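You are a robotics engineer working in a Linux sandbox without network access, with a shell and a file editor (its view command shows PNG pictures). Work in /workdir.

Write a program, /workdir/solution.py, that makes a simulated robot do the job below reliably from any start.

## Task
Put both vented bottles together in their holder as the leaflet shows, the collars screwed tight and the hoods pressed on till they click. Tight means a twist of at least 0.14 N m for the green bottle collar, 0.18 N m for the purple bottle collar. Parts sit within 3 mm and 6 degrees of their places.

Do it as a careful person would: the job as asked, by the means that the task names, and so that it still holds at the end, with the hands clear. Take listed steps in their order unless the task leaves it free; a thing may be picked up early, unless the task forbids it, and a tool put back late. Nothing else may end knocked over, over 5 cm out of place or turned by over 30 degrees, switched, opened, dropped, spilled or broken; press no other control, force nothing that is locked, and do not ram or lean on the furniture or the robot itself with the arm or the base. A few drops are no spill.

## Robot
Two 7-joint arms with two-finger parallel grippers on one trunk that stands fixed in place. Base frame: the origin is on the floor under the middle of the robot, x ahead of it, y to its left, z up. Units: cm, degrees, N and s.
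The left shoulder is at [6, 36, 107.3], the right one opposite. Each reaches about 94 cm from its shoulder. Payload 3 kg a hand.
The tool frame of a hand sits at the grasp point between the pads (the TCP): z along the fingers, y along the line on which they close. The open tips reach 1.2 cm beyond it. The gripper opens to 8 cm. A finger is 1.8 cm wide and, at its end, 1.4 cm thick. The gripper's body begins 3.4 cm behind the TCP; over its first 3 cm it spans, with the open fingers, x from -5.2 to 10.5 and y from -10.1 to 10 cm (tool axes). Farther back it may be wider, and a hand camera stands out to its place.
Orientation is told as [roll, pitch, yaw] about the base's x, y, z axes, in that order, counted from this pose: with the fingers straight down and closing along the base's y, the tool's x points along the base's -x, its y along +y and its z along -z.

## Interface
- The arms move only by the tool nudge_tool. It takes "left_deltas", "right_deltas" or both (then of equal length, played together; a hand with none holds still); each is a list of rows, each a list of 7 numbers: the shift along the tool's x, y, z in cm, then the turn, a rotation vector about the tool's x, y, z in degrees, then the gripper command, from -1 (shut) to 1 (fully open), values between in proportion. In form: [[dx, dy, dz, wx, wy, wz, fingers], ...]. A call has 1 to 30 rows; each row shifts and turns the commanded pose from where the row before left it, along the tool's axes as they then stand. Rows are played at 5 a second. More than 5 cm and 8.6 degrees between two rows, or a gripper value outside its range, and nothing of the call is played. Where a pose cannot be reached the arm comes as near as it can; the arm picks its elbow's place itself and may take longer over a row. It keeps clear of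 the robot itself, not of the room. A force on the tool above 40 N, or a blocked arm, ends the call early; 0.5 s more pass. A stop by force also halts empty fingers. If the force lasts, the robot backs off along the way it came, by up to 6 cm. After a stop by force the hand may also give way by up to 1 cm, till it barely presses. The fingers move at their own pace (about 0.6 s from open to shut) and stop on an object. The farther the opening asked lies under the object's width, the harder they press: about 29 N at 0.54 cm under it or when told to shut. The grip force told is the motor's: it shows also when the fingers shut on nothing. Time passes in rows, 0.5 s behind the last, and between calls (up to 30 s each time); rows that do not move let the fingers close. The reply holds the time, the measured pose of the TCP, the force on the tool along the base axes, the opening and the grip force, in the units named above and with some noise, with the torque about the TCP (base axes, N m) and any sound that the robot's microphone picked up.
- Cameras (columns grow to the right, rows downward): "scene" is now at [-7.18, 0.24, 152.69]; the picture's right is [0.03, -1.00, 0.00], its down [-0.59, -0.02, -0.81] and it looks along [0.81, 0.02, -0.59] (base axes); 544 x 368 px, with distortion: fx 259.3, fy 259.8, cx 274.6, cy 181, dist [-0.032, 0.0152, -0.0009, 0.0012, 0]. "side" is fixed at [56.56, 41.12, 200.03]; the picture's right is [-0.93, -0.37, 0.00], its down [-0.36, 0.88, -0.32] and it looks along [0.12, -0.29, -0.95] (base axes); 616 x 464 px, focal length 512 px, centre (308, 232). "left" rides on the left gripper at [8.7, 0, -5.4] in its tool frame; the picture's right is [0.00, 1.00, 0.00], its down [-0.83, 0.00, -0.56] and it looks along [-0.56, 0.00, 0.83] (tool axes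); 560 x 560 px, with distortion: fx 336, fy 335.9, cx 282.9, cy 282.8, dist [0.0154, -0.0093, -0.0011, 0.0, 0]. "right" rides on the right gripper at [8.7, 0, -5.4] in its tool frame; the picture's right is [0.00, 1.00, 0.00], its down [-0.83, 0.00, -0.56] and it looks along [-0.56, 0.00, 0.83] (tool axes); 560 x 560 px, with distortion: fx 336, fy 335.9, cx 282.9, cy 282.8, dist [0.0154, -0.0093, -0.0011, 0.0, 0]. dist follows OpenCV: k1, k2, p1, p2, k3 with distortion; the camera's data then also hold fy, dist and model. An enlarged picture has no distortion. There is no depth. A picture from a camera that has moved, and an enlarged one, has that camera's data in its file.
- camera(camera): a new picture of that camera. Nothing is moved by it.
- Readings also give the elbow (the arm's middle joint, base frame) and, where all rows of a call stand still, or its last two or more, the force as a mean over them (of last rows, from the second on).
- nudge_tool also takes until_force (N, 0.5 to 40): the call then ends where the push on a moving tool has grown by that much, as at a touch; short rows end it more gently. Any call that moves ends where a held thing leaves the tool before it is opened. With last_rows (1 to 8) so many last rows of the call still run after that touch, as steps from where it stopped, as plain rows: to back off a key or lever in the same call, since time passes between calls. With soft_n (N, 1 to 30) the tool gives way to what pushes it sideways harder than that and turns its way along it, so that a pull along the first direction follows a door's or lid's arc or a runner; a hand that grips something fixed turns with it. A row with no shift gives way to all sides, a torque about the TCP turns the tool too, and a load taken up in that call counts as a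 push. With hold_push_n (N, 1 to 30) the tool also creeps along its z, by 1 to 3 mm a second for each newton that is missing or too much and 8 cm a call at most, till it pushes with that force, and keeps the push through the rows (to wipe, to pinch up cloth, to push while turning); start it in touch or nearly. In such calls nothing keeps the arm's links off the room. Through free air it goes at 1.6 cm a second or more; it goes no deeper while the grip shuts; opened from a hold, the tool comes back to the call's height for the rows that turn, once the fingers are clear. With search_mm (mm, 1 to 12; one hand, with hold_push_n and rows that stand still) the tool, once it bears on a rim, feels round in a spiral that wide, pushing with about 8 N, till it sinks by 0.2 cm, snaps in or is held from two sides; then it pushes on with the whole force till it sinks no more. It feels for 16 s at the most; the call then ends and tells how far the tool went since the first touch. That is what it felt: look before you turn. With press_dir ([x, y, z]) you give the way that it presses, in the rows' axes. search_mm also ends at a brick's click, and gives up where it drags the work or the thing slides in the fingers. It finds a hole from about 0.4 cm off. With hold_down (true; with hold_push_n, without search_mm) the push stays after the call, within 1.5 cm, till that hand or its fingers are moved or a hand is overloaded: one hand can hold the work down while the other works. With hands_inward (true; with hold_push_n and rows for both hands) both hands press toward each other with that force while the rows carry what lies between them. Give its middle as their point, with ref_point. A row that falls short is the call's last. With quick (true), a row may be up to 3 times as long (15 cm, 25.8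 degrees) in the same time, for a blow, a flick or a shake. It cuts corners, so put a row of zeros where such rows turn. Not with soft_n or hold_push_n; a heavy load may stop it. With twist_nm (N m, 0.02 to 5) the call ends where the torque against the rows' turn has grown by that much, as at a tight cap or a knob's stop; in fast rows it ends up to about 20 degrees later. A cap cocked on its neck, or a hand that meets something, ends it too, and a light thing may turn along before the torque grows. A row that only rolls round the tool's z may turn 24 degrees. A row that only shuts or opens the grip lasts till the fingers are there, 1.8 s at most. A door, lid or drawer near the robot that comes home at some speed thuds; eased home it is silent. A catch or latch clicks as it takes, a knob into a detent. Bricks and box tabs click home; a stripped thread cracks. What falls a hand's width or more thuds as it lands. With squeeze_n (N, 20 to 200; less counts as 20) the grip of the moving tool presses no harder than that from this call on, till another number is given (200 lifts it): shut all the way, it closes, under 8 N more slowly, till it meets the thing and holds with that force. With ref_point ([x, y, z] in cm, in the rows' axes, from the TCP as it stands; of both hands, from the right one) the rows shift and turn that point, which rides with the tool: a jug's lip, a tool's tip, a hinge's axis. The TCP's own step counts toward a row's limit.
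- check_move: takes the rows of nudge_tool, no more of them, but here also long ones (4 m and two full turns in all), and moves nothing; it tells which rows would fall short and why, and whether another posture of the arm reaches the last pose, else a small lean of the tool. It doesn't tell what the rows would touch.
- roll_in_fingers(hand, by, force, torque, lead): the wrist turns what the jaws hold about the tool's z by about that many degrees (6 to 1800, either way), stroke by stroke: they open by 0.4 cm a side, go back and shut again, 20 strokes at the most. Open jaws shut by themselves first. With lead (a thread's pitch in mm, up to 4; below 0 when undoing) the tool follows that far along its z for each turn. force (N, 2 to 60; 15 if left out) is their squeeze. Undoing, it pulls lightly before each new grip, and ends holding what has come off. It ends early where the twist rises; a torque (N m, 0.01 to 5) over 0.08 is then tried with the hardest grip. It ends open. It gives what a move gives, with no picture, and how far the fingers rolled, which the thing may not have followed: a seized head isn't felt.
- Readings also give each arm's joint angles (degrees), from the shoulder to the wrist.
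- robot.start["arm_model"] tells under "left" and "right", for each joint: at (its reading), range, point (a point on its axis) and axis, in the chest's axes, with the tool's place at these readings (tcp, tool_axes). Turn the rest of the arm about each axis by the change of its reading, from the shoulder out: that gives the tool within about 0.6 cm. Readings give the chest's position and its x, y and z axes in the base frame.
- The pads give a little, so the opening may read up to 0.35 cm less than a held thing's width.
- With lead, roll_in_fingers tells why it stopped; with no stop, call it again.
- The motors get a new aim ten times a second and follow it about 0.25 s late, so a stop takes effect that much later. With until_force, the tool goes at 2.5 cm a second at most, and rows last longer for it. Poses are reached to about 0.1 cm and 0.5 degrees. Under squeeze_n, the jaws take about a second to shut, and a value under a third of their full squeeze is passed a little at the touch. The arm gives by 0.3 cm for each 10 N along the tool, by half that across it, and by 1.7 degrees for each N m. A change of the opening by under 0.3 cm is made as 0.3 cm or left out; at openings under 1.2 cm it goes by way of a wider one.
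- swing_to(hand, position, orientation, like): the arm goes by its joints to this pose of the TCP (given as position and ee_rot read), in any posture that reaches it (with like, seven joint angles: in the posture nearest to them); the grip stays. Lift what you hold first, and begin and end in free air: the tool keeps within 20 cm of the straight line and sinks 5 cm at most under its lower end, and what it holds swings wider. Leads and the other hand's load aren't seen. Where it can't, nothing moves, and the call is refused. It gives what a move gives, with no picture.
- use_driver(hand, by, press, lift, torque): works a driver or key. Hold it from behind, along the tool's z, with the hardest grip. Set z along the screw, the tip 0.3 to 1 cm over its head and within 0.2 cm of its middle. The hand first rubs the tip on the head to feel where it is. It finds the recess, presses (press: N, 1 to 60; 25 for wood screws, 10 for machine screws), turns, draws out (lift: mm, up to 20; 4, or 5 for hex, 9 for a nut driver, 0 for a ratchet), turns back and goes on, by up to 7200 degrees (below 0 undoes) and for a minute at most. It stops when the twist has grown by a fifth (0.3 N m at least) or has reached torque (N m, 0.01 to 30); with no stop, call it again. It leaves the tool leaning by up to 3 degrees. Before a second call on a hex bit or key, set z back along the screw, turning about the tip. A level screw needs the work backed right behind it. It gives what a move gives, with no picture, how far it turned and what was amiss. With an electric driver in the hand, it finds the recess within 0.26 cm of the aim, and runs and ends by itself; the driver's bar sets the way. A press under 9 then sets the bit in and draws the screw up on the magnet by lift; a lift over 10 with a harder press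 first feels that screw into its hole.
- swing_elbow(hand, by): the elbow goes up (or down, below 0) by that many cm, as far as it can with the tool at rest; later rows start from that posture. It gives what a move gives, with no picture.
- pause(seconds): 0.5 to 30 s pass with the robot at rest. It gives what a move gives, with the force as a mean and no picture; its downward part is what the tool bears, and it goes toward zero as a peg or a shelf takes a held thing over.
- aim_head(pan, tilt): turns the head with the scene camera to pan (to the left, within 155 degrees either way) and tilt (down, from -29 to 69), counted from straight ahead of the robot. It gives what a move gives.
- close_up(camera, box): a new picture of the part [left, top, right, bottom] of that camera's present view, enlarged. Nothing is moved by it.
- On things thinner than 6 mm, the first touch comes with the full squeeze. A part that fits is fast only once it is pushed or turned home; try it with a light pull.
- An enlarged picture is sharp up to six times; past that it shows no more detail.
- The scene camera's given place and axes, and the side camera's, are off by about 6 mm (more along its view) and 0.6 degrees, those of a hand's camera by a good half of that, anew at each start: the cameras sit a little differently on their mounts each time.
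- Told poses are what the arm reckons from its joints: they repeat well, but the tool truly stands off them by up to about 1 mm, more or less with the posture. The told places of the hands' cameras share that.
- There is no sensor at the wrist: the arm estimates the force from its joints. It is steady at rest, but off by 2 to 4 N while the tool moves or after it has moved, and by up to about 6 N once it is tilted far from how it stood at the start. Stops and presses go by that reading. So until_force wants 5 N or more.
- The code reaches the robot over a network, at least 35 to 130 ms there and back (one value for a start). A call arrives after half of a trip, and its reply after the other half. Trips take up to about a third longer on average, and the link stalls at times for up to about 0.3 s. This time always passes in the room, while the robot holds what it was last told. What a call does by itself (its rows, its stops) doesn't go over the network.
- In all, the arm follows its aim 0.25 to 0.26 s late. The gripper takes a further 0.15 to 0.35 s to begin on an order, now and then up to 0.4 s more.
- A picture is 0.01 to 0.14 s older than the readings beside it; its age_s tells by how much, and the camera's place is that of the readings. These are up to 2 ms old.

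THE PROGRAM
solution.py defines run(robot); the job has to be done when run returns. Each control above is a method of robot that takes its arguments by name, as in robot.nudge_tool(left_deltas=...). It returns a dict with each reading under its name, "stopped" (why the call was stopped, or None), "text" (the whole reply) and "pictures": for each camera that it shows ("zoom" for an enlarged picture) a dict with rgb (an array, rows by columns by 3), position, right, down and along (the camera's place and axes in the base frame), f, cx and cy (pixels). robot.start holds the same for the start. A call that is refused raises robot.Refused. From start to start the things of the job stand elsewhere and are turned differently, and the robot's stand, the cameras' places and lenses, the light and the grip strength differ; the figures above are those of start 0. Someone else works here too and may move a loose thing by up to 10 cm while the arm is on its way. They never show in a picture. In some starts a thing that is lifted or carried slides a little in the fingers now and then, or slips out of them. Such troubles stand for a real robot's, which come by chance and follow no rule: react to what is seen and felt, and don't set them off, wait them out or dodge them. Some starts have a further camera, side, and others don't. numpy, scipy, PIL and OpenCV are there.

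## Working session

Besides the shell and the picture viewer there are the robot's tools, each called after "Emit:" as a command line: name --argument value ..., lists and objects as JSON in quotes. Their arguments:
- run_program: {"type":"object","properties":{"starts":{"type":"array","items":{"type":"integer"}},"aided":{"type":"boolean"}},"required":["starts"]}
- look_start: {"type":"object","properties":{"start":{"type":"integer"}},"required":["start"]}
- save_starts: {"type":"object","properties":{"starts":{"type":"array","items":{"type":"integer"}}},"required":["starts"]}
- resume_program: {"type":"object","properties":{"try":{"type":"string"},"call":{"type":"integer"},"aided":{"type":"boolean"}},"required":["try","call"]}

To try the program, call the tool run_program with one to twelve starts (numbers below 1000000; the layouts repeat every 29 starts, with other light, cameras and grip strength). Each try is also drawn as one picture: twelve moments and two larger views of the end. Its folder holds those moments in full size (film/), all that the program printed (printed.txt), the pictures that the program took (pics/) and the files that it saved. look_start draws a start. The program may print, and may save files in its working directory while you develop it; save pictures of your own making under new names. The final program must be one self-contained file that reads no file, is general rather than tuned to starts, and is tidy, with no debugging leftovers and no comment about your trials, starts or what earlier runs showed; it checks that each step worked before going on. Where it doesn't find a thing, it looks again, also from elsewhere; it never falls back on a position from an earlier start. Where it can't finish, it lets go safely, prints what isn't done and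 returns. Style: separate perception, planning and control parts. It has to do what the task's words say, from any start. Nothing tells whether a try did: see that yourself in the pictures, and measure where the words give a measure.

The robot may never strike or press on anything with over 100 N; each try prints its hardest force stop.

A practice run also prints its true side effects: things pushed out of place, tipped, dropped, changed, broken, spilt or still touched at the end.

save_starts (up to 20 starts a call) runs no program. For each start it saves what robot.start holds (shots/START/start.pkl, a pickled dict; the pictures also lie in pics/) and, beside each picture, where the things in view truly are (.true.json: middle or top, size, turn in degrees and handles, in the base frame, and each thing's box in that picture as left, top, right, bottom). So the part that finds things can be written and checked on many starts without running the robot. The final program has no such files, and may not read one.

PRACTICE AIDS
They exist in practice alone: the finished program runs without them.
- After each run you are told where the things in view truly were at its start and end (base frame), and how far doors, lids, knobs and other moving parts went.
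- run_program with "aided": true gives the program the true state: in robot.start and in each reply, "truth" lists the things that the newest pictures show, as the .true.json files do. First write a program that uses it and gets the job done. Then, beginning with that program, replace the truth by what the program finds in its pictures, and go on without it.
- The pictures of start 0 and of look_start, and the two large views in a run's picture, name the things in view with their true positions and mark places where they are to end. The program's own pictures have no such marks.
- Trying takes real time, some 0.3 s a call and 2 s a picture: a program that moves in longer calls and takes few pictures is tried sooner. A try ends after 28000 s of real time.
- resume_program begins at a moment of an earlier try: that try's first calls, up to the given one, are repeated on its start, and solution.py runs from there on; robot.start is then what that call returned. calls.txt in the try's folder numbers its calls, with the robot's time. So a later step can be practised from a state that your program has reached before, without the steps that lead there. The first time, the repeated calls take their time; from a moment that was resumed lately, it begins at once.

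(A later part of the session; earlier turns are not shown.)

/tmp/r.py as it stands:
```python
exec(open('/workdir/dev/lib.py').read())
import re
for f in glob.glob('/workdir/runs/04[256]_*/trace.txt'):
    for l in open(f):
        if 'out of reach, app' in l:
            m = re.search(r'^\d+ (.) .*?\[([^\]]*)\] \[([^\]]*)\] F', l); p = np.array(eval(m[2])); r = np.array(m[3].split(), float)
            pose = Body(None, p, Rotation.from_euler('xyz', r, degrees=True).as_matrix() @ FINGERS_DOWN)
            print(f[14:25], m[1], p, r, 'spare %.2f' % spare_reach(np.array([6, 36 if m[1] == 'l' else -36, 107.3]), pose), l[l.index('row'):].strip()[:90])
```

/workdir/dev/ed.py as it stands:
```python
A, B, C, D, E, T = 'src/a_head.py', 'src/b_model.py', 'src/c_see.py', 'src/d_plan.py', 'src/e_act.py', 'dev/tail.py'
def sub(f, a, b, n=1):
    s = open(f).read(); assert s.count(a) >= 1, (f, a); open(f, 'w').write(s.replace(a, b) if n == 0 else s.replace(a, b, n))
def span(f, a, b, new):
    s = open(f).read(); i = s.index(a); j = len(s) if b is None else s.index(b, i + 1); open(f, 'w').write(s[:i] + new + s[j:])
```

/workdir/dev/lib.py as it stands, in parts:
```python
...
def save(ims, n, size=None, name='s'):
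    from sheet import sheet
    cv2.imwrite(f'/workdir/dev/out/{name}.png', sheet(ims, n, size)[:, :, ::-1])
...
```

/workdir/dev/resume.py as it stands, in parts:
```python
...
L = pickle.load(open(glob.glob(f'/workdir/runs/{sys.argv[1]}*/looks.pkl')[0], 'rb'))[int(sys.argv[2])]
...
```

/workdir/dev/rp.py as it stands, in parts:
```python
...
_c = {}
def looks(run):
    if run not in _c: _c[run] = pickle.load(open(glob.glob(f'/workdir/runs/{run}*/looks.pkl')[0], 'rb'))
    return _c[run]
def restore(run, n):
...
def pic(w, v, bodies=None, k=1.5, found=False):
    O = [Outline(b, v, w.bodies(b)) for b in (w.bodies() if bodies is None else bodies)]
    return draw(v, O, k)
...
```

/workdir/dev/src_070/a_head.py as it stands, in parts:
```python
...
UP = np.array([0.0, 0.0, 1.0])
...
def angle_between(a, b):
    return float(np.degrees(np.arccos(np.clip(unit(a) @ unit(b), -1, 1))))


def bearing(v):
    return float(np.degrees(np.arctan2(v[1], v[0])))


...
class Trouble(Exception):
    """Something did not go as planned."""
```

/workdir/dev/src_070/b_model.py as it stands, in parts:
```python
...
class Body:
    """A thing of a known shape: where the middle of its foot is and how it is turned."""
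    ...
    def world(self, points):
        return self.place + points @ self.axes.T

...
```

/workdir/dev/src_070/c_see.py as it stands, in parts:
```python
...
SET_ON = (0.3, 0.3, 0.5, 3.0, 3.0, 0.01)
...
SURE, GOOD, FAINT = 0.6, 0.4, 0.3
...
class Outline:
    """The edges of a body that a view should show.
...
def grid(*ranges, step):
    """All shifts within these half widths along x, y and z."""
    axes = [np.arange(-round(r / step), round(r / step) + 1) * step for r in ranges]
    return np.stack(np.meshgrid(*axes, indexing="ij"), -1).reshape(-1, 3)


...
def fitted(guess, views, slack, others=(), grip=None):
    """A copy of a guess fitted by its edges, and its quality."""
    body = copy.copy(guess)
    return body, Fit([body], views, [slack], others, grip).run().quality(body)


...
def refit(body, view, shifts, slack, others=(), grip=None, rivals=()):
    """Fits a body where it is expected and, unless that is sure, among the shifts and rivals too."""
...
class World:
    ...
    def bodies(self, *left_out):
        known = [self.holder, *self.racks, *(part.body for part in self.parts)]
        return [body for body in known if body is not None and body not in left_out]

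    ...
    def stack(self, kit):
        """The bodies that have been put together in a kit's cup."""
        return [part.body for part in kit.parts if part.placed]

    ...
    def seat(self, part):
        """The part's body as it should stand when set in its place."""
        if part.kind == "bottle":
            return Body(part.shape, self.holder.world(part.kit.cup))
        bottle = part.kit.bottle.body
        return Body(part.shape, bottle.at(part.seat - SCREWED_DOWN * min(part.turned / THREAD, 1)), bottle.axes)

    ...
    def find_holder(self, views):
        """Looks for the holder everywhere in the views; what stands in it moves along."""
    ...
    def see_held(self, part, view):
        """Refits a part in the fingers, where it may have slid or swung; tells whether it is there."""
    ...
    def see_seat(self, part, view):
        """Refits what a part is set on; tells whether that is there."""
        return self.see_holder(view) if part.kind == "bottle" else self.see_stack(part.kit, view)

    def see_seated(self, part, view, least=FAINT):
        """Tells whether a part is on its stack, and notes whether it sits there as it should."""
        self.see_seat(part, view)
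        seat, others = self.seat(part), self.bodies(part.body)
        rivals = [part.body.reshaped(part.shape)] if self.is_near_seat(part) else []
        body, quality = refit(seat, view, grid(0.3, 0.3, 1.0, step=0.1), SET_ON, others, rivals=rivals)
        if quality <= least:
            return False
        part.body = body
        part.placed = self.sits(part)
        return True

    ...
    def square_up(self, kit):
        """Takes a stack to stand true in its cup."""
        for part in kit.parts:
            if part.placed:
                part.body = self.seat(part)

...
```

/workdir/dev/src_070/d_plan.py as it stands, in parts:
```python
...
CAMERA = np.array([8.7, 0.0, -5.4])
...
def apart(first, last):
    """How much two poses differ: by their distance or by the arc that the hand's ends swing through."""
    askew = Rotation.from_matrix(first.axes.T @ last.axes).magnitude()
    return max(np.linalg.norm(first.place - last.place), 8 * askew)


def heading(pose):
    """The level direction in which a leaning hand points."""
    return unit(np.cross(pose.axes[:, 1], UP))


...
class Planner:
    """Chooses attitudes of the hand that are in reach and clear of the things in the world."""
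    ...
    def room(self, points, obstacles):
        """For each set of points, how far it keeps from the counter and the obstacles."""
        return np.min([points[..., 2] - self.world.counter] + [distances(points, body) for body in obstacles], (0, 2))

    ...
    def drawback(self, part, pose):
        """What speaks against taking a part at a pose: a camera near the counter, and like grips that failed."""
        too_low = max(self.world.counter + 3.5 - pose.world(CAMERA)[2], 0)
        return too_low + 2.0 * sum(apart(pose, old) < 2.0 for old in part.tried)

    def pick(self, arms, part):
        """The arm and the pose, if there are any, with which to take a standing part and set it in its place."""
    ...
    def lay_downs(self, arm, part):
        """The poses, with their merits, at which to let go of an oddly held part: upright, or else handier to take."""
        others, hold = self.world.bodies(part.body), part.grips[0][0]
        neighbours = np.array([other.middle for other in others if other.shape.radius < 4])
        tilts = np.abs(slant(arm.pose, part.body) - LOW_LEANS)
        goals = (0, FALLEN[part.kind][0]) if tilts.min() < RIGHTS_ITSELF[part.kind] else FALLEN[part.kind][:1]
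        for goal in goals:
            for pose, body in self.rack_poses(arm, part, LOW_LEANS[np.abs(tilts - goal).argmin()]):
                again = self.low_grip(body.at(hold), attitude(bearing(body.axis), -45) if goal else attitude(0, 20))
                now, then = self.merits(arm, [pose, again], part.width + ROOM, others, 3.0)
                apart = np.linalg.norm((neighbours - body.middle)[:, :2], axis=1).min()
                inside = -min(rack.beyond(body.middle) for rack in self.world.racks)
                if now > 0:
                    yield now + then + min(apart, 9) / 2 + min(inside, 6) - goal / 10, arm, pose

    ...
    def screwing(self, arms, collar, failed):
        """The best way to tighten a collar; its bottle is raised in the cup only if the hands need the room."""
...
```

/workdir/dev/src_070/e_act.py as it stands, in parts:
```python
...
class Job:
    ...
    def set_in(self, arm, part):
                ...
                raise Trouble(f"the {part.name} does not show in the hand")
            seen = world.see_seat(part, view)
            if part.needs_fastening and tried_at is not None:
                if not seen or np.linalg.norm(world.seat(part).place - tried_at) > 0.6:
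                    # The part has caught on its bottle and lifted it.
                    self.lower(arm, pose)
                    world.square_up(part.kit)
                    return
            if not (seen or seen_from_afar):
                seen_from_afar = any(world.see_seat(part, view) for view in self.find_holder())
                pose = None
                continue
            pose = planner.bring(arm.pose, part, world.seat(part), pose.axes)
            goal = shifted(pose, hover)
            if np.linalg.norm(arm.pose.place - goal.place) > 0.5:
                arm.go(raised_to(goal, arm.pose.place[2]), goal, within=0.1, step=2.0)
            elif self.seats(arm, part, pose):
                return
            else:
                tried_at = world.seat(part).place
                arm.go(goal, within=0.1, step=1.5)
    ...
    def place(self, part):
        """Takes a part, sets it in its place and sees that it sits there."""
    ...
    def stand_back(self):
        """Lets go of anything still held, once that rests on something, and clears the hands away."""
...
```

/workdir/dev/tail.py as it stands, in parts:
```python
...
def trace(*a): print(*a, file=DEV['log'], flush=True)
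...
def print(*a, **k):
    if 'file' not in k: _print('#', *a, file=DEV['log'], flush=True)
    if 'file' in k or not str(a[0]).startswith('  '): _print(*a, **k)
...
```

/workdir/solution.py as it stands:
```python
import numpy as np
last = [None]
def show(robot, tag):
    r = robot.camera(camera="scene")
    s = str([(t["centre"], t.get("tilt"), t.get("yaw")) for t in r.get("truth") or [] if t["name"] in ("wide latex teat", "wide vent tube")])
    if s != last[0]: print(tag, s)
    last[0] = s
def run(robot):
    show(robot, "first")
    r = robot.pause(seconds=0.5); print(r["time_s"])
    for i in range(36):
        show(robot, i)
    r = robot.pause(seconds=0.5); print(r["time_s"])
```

```bash
cd /workdir; cat > dev/z1.py <<'E'
import sys; sys.argv=['x']
exec(open('/workdir/dev/rp.py').read())
import re,time
class A_: pass
def arms():
    out=[]
    for side,sign in (('left',1),('right',-1)):
        a=A_(); a.side=side; a.sign=sign; a.shoulder=np.array([6,36.*sign,107.3]); a.working=False; out.append(a)
    return out
def show(pl,arms,c):
    try: plan=pl.screwing(arms,c,[])
    except Trouble as t: return 'NONE'
    return '%s %3.0f turn %3.0f lean %2.0f angle %d lift %.1f'%(plan.steady.side[0],bearing(heading(plan.held)),bearing(heading(Body(None,UP,plan.axes))),angle_between(plan.axes[:,2],-UP),plan.angle,plan.lift)
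for f in sorted(glob.glob('runs/067_start*/trace.txt')+glob.glob('runs/070_start*/trace.txt')):
    run=f[5:-10]; L=open(f).read().split('\n')
    i=next(i for i,l in enumerate(L) if l.startswith('# plan'))
    n=next(int(l.split()[0]) for l in L[i:] if 'camera' in l)
    w,v,P=restore(run,n); pl=Planner(w); ar=arms()
    for k in w.kits: w.square_up(k)
    a=show(pl,ar,P['purple collar'])
    g=P['green collar']; g.body,g.placed=w.seat(g),True
    print(run,w.holder.place[:2],'%.0f'%bearing(w.holder.axes[:,0]),'|',a,'|',show(pl,ar,P['purple collar']),flush=True)
    _c.clear()
E
python dev/z1.py
```

```text
067_start131 [70.17  3.39] -85 | r  50 turn  75 lean  0 angle 35 lift 0.0 | r  50 turn  75 lean  0 angle 30 lift 0.0
067_start132 [75.3   3.73] -102 | l  25 turn  50 lean  0 angle 25 lift 0.0 | l  25 turn  50 lean  0 angle 25 lift 0.0
067_start133 [71.73  2.26] -91 | l  25 turn  50 lean  0 angle 15 lift 0.0 | l  25 turn  50 lean  0 angle 15 lift 0.0
067_start134 [69.87  4.54] -98 | r  50 turn  75 lean  0 angle 50 lift 0.0 | r  50 turn  75 lean  0 angle 50 lift 0.0
067_start136 [71.71  1.27] -80 | l  25 turn  50 lean  0 angle 15 lift 0.0 | l  25 turn  55 lean  3 angle 20 lift 2.2
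067_start137 [72.    1.19] -80 | l  25 turn  50 lean  0 angle 15 lift 0.0 | l  25 turn  55 lean  3 angle 20 lift 2.2
067_start138 [74.71  5.86] -103 | l  25 turn  50 lean  0 angle 25 lift 0.0 | l  25 turn  50 lean  0 angle 25 lift 0.0
067_start140 [71.7   4.48] -78 | l  25 turn  55 lean  3 angle 20 lift 2.2 | l  25 turn  55 lean  3 angle 20 lift 2.2
067_start141 [76.56 -0.67] -111 | l  25 turn  50 lean  0 angle 35 lift 0.0 | l  25 turn  50 lean  0 angle 30 lift 0.0
067_start142 [71.1   0.26] -75 | l  25 turn  60 lean  0 angle 20 lift 2.2 | l  25 turn  60 lean  0 angle 20 lift 2.2
067_start167 [74.73  5.82] -103 | l  25 turn  50 lean  0 angle 25 lift 0.0 | l  25 turn  50 lean  0 angle 25 lift 0.0
067_start170 [76.57 -0.81] -111 | l  25 turn  50 lean  0 angle 35 lift 0.0 | l  25 turn  50 lean  0 angle 30 lift 0.0
070_start205 [73.35  2.98] -98 | l  25 turn  50 lean  0 angle 25 lift 0.0 | l  25 turn  50 lean  0 angle 20 lift 0.0
070_start206 [75.7   1.62] -95 | l  25 turn  50 lean  0 angle 20 lift 0.0 | l  25 turn  50 lean  0 angle 15 lift 0.0
070_start208 [74.41  2.91] -92 | l  25 turn  50 lean  0 angle 20 lift 0.0 | l  25 turn  50 lean  0 angle 15 lift 0.0
070_start209 [76.66  2.33] -103 | l  25 turn  50 lean  0 angle 30 lift 0.0 | l  25 turn  50 lean  0 angle 25 lift 0.0
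070_start210 [75.58  4.18] -103 | l  25 turn  50 lean  0 angle 25 lift 0.0 | l  25 turn  50 lean  0 angle 25 lift 0.0
070_start211 [70.03  4.38] -84 | l  25 turn  50 lean  0 angle 15 lift 0.0 | l  25 turn  50 lean  0 angle 15 lift 0.0
070_start212 [75.69  2.62] -103 | l  25 turn  50 lean  0 angle 30 lift 0.0 | l  25 turn  50 lean  0 angle 25 lift 0.0
070_start213 [71.16 -0.94] -93 | l  20 turn  45 lean  0 angle 15 lift 0.0 | r  50 turn  75 lean  0 angle 40 lift 0.0
070_start214 [71.94  3.38] -95 | l  25 turn  50 lean  0 angle 20 lift 0.0 | l  25 turn  50 lean  0 angle 15 lift 0.0
070_start215 [76.09  2.25] -102 | l  25 turn  50 lean  0 angle 25 lift 0.0 | l  25 turn  50 lean  0 angle 25 lift 0.0
070_start216 [70.24  5.29] -86 | r  55 turn  80 lean  0 angle 45 lift 0.0 | r  60 turn  80 lean  0 angle 40 lift 0.0
070_start217 [69.17  4.35] -101 | r  50 turn  75 lean  0 angle 50 lift 0.0 | r  50 turn  75 lean  0 angle 50 lift 0.0
```

```bash
cd /workdir; cat > dev/z2.py <<'E'
import sys; sys.argv=['x']
exec(open('/workdir/dev/rp.py').read())
import re,time
from collections import defaultdict
Q=defaultdict(list)
for f in sorted(glob.glob('runs/067_start*/trace.txt')+glob.glob('runs/070_start*/trace.txt')):
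    run=f[5:-10]; L=open(f).read().split('\n')
    for i,l in enumerate(L):
        m=re.match(r'\s+see_held (\w+ \w+) (True|False).* q ([\d.]+)',l)
        if m and 'bottle' not in m[1] and 'camera' in L[i-1] and 'see_stack' in L[i+1]:
            n=int(L[i-1].split()[0]); w,v,P=restore(run,n); p=P[m[1]]
            w.see_held(p,v); w.see_seat(p,v)
            body=w.stack(p.kit)[-1]
            b,q=refit(body,v,grid(.3,.3,.3,step=.1),SET_ON,w.bodies(body))
            Q[m[1]].append((round(q,2),run[4:],n))
    _c.clear()
for k,v in Q.items():
    v.sort(); print(k,len(v),v[:5],'median',v[len(v)//2][0])
E
python dev/z2.py; python - <<'E'
import sys; sys.argv=['x']; exec(open('/workdir/dev/rp.py').read())
ims=[]
for n in (161,163,165,181):
    w,v,P=restore('070_start213',n); ims.append(pic(w,v,[P['purple collar'].body,P['purple hood'].body]))
    p=P['purple collar']; print(n,fitted(p.body,[v],RESTING,w.bodies(p.body))[1], Outline(p.body,v,w.bodies(p.body)).share_in_view, P['purple hood'].body.place, p.body.place)
save(ims,4,400)
E
```

```text
purple vent 48 [(0.64, 'start140', 87), (0.65, 'start208', 74), (0.66, 'start133', 71), (0.66, 'start134', 71), (0.66, 'start140', 89)] median 0.7
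green vent 48 [(0.6, 'start133', 94), (0.61, 'start133', 91), (0.61, 'start137', 101), (0.62, 'start137', 103), (0.62, 'start170', 95)] median 0.66
purple teat 48 [(0.79, 'start213', 117), (0.84, 'start136', 176), (0.84, 'start170', 115), (0.85, 'start140', 132), (0.85, 'start170', 117)] median 0.89
green teat 57 [(0.85, 'start142', 141), (0.86, 'start209', 156), (0.87, 'start137', 143), (0.87, 'start211', 136), (0.88, 'start210', 162)] median 0.92
purple collar 48 [(0.74, 'start134', 150), (0.76, 'start170', 155), (0.77, 'start170', 157), (0.78, 'start208', 159), (0.79, 'start217', 166)] median 0.85
green collar 48 [(0.0, 'start213', 431), (0.0, 'start213', 433), (0.79, 'start167', 367), (0.8, 'start211', 390), (0.81, 'start137', 392)] median 0.86
purple hood 48 [(0.7, 'start134', 356), (0.72, 'start140', 487), (0.72, 'start213', 522), (0.73, 'start134', 354), (0.74, 'start208', 506)] median 0.8
green hood 48 [(0.74, 'start134', 391), (0.76, 'start134', 389), (0.76, 'start210', 552), (0.78, 'start216', 440), (0.79, 'start133', 541)] median 0.83
161 0.7932114847009005 1.0 [ 71.54 -26.57  91.29] [ 77.58 -28.06  91.29]
163 0.7253838232071605 0.8 [ 71.54 -26.57  91.29] [ 77.69 -27.99  91.14]
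165 0.0 0.0 [ 71.54 -26.57  91.29] [ 77.67 -28.02  91.28]
181 0.7486241622108347 0.6411609498680739 [ 71.62 -26.51  91.3 ] [ 77.68 -28.01  91.22]
```

View /workdir/dev/out/s.png

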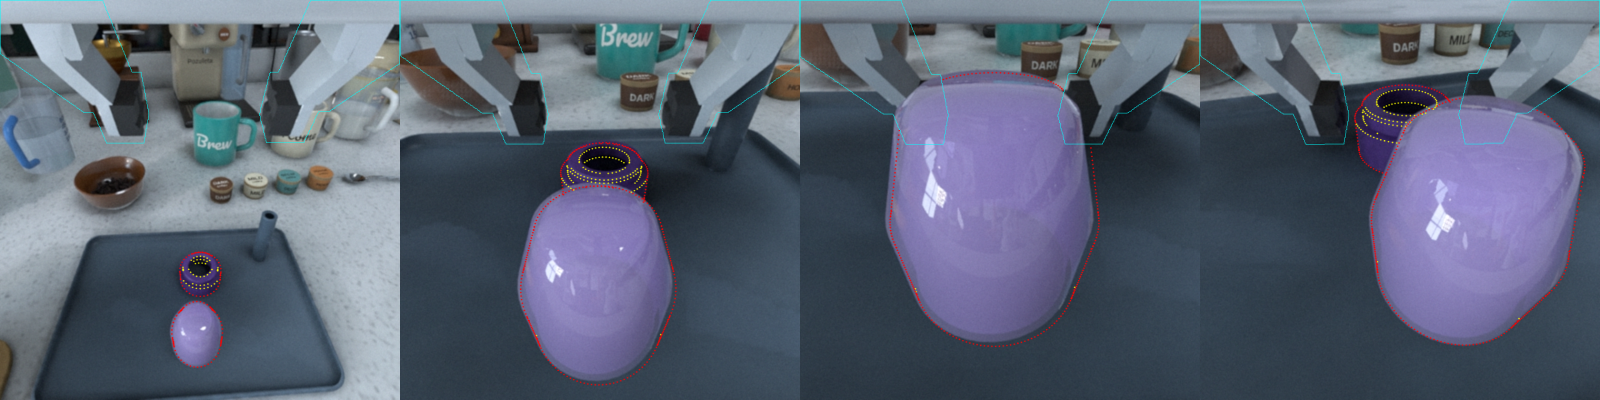

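```bash
cd /workdir; python - <<'E'
exec(open('dev/ed.py').read())
sub(C,'''    def see_seated(self, part, view, least=FAINT):''','''    def see_top(self, kit, view):
        """Tells whether the part last set on a kit's stack, if there is one, is still there."""
        shifts = grid(0.3, 0.3, 0.3, step=0.1)
        return all(refit(top, view, shifts, SET_ON, self.bodies(top))[1] > FAINT for top in self.stack(kit)[-1:])

    def see_seated(self, part, view, least=FAINT):''')
sub(E,'''            if not (seen or seen_from_afar):
                seen_from_afar = any(world.see_seat(part, view) for view in self.find_holder())
                pose = None
                continue
''','''            if not (seen_from_afar or seen and world.see_top(part.kit, view)):
                if not any(world.see_seat(part, view) and world.see_top(part.kit, view) for view in self.find_holder()):
                    raise Trouble(f"what the {part.name} goes on is no longer in its place")
                pose, seen_from_afar = None, True
                continue
''')
sub(D,'''        """What speaks against taking a part at a pose: a camera near the counter, and like grips that failed."""
        too_low = max(self.world.counter + 3.5 - pose.world(CAMERA)[2], 0)
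        return too_low + 2.0 * sum(apart(pose, old) < 2.0 for old in part.tried)
''','''        """What speaks against taking a part at a pose: a low or blocked camera, and like grips that failed."""
        eye = pose.world(CAMERA)
        too_low = max(self.world.counter + 3.5 - eye[2], 0)
        blocked = self.room(np.linspace(eye, pose.place, 12)[None], self.world.bodies(part.body))[0] < 0
        return too_low + 2.0 * blocked + 2.0 * sum(apart(pose, old) < 2.0 for old in part.tried)
''')
sub(D,'''                apart = np.linalg.norm((neighbours - body.middle)[:, :2], axis=1).min()''','''                gap = np.linalg.norm((neighbours - body.middle)[:, :2], axis=1).min()''')
sub(D,'''min(apart, 9) / 2''','''min(gap, 9) / 2''')
E
cat dev/resume.py; cat dev/mk.sh; cat > dev/z3.py <<'E'
import sys; sys.argv=['x']
exec(open('/workdir/dev/rp.py').read())
exec(open('/workdir/dev/z1.py').read().split("def show")[0].split("import re,time")[1])
import re,time
new=Planner.drawback
def old(self, part, pose): return max(self.world.counter + 3.5 - pose.world(CAMERA)[2], 0)
d=lambda r: 'none' if r[0] is None else '%s yaw %.0f lean %.0f'%(r[0].side,bearing(heading(r[1])),angle_between(r[1].axis,-UP))
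tt=[];cnt=0
for f in sorted(glob.glob('runs/070_start*/trace.txt')):
    run=f[5:-10]; L=open(f).read().split('\n'); last=None
    for i,l in enumerate(L):
        m=re.match(r'\s+see_again (\w+ \w+)',l)
        if m and 'camera' in L[i-1] and 'until_force' not in L[i-2]:
            n=int(L[i-1].split()[0]); w,v,P=restore(run,n); p=P[m[1]]
            if p.body.toppled: continue
            pl=Planner(w); Planner.drawback=old; a=d(pl.pick(arms(),p)); Planner.drawback=new; t=time.time(); b=d(pl.pick(arms(),p)); tt.append(time.time()-t); cnt+=1
            if a!=b: print(run,n,m[1],a,'->',b,flush=True)
    _c.clear()
print(cnt,np.mean(tt),max(tt))
E
python dev/z3.py
```

```text
"""python dev/resume.py RUN N [python code run before the work]: builds solution.py to go on from look N of RUN."""
import sys, pickle, glob, base64, os
L = pickle.load(open(glob.glob(f'/workdir/runs/{sys.argv[1]}*/looks.pkl')[0], 'rb'))[int(sys.argv[2])]
blob = base64.b64encode(pickle.dumps((L['state'], L['side'], L['hand']))).decode()
open('/workdir/dev/r.py', 'w').write('''

def _run(robot):
    st, side, hand = pickle.loads(__import__('base64').b64decode(%r))
    r = robot.pause(seconds=0.5)
    grey = dict(rgb=np.full((40, 40, 3), 100) + np.arange(40)[:, None, None])
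    robot.start = dict(r, pictures=dict(left=grey, right=grey), arm_model=dict(left=dict(point=[[6, 36, 0]]), right=dict(point=[[6, -36, 0]])))
    job = Job(robot); w = job.world; w.counter = st['counter']
    f = lambda sh, b: None if b is None else Body(sh, *b)
    w.holder = f(HOLDER, st['holder'])
    for k, b in zip(w.kits, st['racks']): k.rack = f(k.rack_shape, b)
    for p, (b, placed, held, seat, *fast) in zip(w.parts, st['parts']):
        p.body = f(p.held_shape if held else p.shape, b); p.placed = placed; p.turned = seat if len(fast) and seat > 30 else 0; p.fastened = bool(fast and fast[0]); p.sureness = 0.6
    for a, s in zip(job.arms, st['arms']):
        a.mount.offset, a.mount.white, a.fingers = s[0].copy(), s[1], s[2]; a.load = None if s[3] is None else w.parts[s[3]]; a.working = a.side == side; a.calibrated = True
    P = {p.name: p for p in w.parts}; L, R = job.arms; arm = job.arms[side == 'right']
    %s
    job.work(); job.stand_back(); _print('undone', [p.name for p in w.parts if not p.done])
''' % (blob, '\n    '.join(sys.argv[3:])))
os.system('/workdir/dev/mk.sh dev/r.py')
#!/bin/bash
cd /workdir; cat src/[a-e]_*.py > solution.py
[ "$1" = final ] || cat dev/tail.py $@ >> solution.py
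python -m py_compile solution.py && wc -l solution.py
070_start213 161 purple collar right yaw -10 lean 15 -> right yaw -45 lean 20
070_start213 177 purple collar right yaw -10 lean 15 -> right yaw -40 lean 15
129 1.38323086546373 1.5997035503387451
```

```bash
cd /workdir; python dev/resume.py 070_start213 202 "robot.pause(seconds=5); job.holder_tries = 0; P['purple collar'].turned = 270" "L.open_to(6.85); L.came_in = (L.pose, list(job.planner.ways_in(L, L.pose, 6.85))); L.withdraw(L)"
```

```text
2205 solution.py
```

Emit:
resume_program --try "070_start213" --call 280

```text
start 213: the program crashed; ended at 465 s after 3 calls; force stops 0; side effects: none; picture: runs/075_start213/film.png
truly, at the start (base frame, cm): twin bottle holder middle [71.3, -1.0, 92.8], turned -92.0 degrees; tall vented bottle middle [75.7, 27.6, 98.1], turned -89.0 degrees; wide vent tube middle [76.0, 35.6, 98.1], turned -179.0 degrees; wide latex teat middle [68.3, 19.5, 93.4], turned -179.0 degrees; short vented bottle middle [79.5, -27.6, 96.6], turned -97.0 degrees; narrow vent tube middle [79.0, -35.6, 96.6], turned 173.0 degrees; narrow latex teat middle [73.1, -18.7, 93.4], turned 173.0 degrees; green bottle collar middle [75.9, 19.1, 92.5], turned -179.0 degrees; green teat hood middle [67.7, 27.4, 93.6], turned -179.0 degrees; purple bottle collar middle [80.6, -19.2, 92.5], turned 173.0 degrees; purple teat hood middle [71.6, -26.6, 93.6], turned 173.0 degrees; tall bottle rack middle [71.7, 27.0, 96.2], turned -89.0 degrees; short bottle rack middle [75.6, -26.6, 94.7], turned -97.0 degrees
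truly, at the end (base frame, cm): twin bottle holder middle [71.3, -1.0, 92.8], turned -92.0 degrees; tall vented bottle middle [71.4, 4.1, 98.5], turned -124.0 degrees; wide vent tube middle [71.4, 4.1, 101.0], turned 172.0 degrees; wide latex teat middle [73.0, 12.0, 92.3], turned 70.0 degrees; short vented bottle middle [71.0, -6.3, 97.0], turned -78.0 degrees; narrow vent tube middle [70.9, -6.3, 99.5], turned -166.0 degrees; narrow latex teat middle [70.9, -6.3, 104.5], turned 167.0 degrees; green bottle collar middle [75.9, 19.1, 92.5], turned -179.0 degrees; green teat hood middle [67.7, 27.4, 93.6], turned -179.0 degrees; purple bottle collar middle [71.0, -6.3, 102.5], turned -43.0 degrees; purple teat hood middle [71.6, -26.6, 93.6], turned 173.0 degrees; short bottle rack middle [75.6, -26.6, 94.7], turned -97.0 degrees; puree pot middle [93.0, 5.0, 93.5], turned -90.0 degrees; coffee bean dish middle [94.0, -18.0, 93.3], turned -90.0 degrees; tall bottle rack middle [71.7, 27.0, 96.2], turned -89.0 degrees; dark coffee pod middle [91.0, -34.0, 92.3], turned -90.0 degrees
calls 3 pics 0 real 25 cpu 1
Traceback (most recent call last):
  File "solution.py", line 2184, in run
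    try: _run(Spy(robot))
         ~~~~^^^^^^^^^^^^
  File "solution.py", line 2204, in _run
    L.open_to(6.85); L.came_in = (L.pose, list(job.planner.ways_in(L, L.pose, 6.85))); L.withdraw(L)
                                                                                       ^^^^^^^^^^
AttributeError: 'Arm' object has no attribute 'withdraw'
```

```bash
cd /workdir; python dev/resume.py 070_start213 202 "robot.pause(seconds=5); job.holder_tries = 0; P['purple collar'].turned = 270" "L.open_to(6.85); L.came_in = (L.pose, list(job.planner.ways_in(L, L.pose, 6.85))); job.withdraw(L)"
```

```text
2205 solution.py
```

Emit:
resume_program --try "070_start213" --call 280

```text
start 213: the program ran to its end; ended at 991 s after 289 calls; force stops 0; side effects: none; picture: runs/076_start213/film.png
truly, at the start (base frame, cm): twin bottle holder middle [71.3, -1.0, 92.8], turned -92.0 degrees; tall vented bottle middle [75.7, 27.6, 98.1], turned -89.0 degrees; wide vent tube middle [76.0, 35.6, 98.1], turned -179.0 degrees; wide latex teat middle [68.3, 19.5, 93.4], turned -179.0 degrees; short vented bottle middle [79.5, -27.6, 96.6], turned -97.0 degrees; narrow vent tube middle [79.0, -35.6, 96.6], turned 173.0 degrees; narrow latex teat middle [73.1, -18.7, 93.4], turned 173.0 degrees; green bottle collar middle [75.9, 19.1, 92.5], turned -179.0 degrees; green teat hood middle [67.7, 27.4, 93.6], turned -179.0 degrees; purple bottle collar middle [80.6, -19.2, 92.5], turned 173.0 degrees; purple teat hood middle [71.6, -26.6, 93.6], turned 173.0 degrees; tall bottle rack middle [71.7, 27.0, 96.2], turned -89.0 degrees; short bottle rack middle [75.6, -26.6, 94.7], turned -97.0 degrees
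truly, at the end (base frame, cm): twin bottle holder middle [71.2, -1.1, 92.8], turned -93.0 degrees; tall vented bottle middle [71.4, 4.1, 98.5], turned -125.0 degrees; wide vent tube middle [71.3, 4.0, 101.0], turned 171.0 degrees; wide latex teat middle [73.0, 12.0, 92.3], turned 70.0 degrees; short vented bottle middle [70.8, -6.3, 97.0], turned -82.0 degrees; narrow vent tube middle [70.9, -6.3, 99.5], turned -172.0 degrees; narrow latex teat middle [70.8, -6.2, 104.5], turned 156.0 degrees; green bottle collar middle [75.8, 19.1, 92.5], turned -179.0 degrees; green teat hood middle [67.7, 27.4, 93.6], turned -179.0 degrees; purple bottle collar middle [70.8, -6.3, 102.2], turned -36.0 degrees; purple teat hood middle [71.6, -26.6, 93.6], turned 173.0 degrees; tall bottle rack middle [71.7, 27.0, 96.2], turned -89.0 degrees; short bottle rack middle [75.6, -26.6, 94.7], turned -97.0 degrees
plan left 20 turn 45 lean 0 15 0.0
Trouble: what the green collar goes on is no longer in its place
Trouble: no hand can take the green teat
Trouble: no hand can take the green teat
Trouble: no hand can take the green teat
Trouble: no hand can take the green teat
Trouble: no hand can take the green teat
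Trouble: no hand can take the green teat
Trouble: no hand can take the green teat
Trouble: no hand can take the green teat
undone ['purple hood', 'green teat', 'green collar', 'green hood']
calls 289 pics 49 real 1120 cpu 160
```

```bash
cd /workdir; grep -n "camera\|Trouble" runs/076_start213/trace.txt | sed -n 14,36p | cut -c1-100; python - <<'E'
import sys; sys.argv=['x']; exec(open('/workdir/dev/rp.py').read())
L=looks('076_start213'); ks=sorted(L); print(ks)
ims=[]
for n in ks:
    w,v,P=restore('076_start213',n); b=P['green teat'].body
    if b is not None and b.toppled: print(n,b.place,b.axis,b.tilt); first=n; break
i=ks.index(first)
for n in ks[i-2:i+2]:
    w2,v,P2=restore('076_start213',n); ims.append(pic(w,v))
save(ims,4,400)
E
```

```text
275:205 camera {'camera': 'left'}
292:207 camera {'camera': 'left'}
294:209 camera {'camera': 'left'}
300:211 camera {'camera': 'left'}
302:213 camera {'camera': 'left'}
307:# Trouble: no hand can take the green teat
311:217 camera {'camera': 'left'}
313:219 camera {'camera': 'left'}
326:221 camera {'camera': 'left'}
328:223 camera {'camera': 'left'}
333:# Trouble: no hand can take the green teat
336:226 camera {'camera': 'left'}
338:228 camera {'camera': 'left'}
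351:230 camera {'camera': 'left'}
353:232 camera {'camera': 'left'}
359:234 camera {'camera': 'left'}
361:236 camera {'camera': 'left'}
366:# Trouble: no hand can take the green teat
369:239 camera {'camera': 'left'}
371:241 camera {'camera': 'left'}
384:243 camera {'camera': 'left'}
386:245 camera {'camera': 'left'}
391:# Trouble: no hand can take the green teat
[8, 10, 12, 14, 177, 180, 184, 186, 190, 192, 194, 203, 205, 207, 209, 211, 213, 217, 219, 221, 223, 226, 228, 230, 232, 234, 236, 239, 241, 243, 245, 248, 250, 252, 254, 257, 259, 261, 263, 266, 268, 270, 272, 275, 277, 279, 281, 283, 285]
211 [71.25 12.08 92.84] [ 0.91 -0.09 -0.41] 113.90656085705578
```

View /workdir/dev/out/s.png

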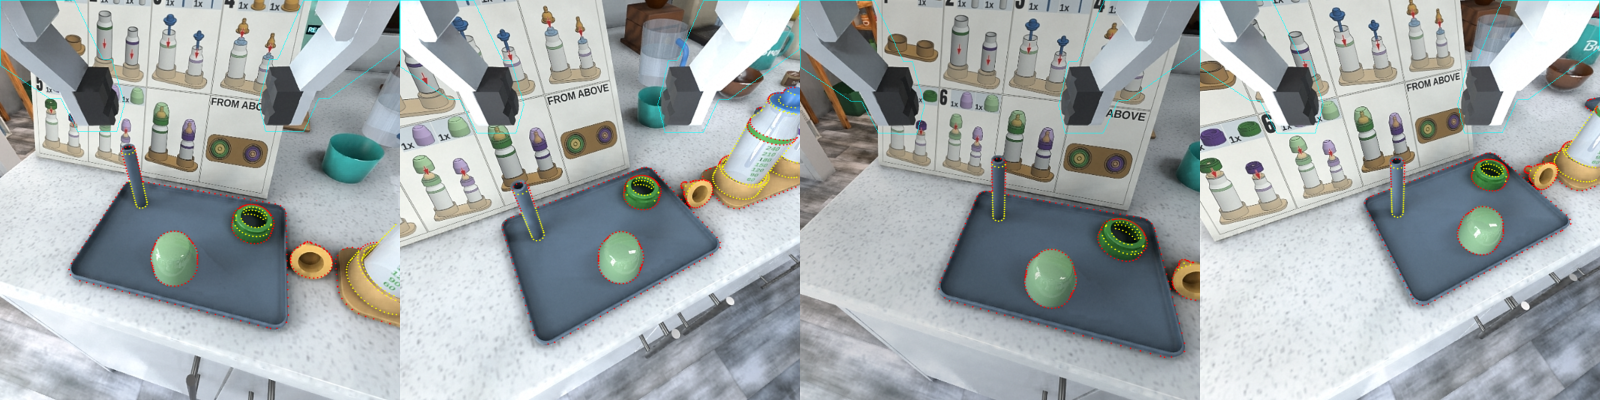

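```bash
cd /workdir; python - <<'E'
exec(open('dev/ed.py').read())
sub(E,'''        job.stand_back()
    undone = [part.name for part in job.world.parts if not part.done]
    print("Not done: " + ", ".join(undone) if undone else "Both bottles are together.")''','''        job.stand_back()
        undone = [part.name for part in job.world.parts if not part.done]
        print("Not done: " + ", ".join(undone) if undone else "Both bottles are together.")''')
E
dev/mk.sh final; awk 'length>120' solution.py; python -m pyflakes solution.py 2>&1 | head; grep -n "open(\|pickle\|truth" solution.py; cp -r src dev/src_077; cp solution.py dev/final_077.py; ls runs | grep -o "start[0-9]*" | sed 's/start//' | sort -n | uniq | tr '\n' ' '
```

```text
2099 solution.py
python3.13: No module named pyflakes
0 1 2 3 4 5 6 7 8 9 10 11 12 13 15 16 17 18 19 20 21 22 23 24 25 26 29 30 31 32 33 34 35 36 37 38 39 40 41 42 43 58 59 60 61 62 63 64 65 66 67 68 69 70 71 72 87 88 90 91 93 95 99 116 117 118 119 120 121 122 123 124 125 126 127 131 132 133 134 136 137 138 140 141 142 167 170 205 206 208 209 210 211 212 213 214 215 216 217 
```

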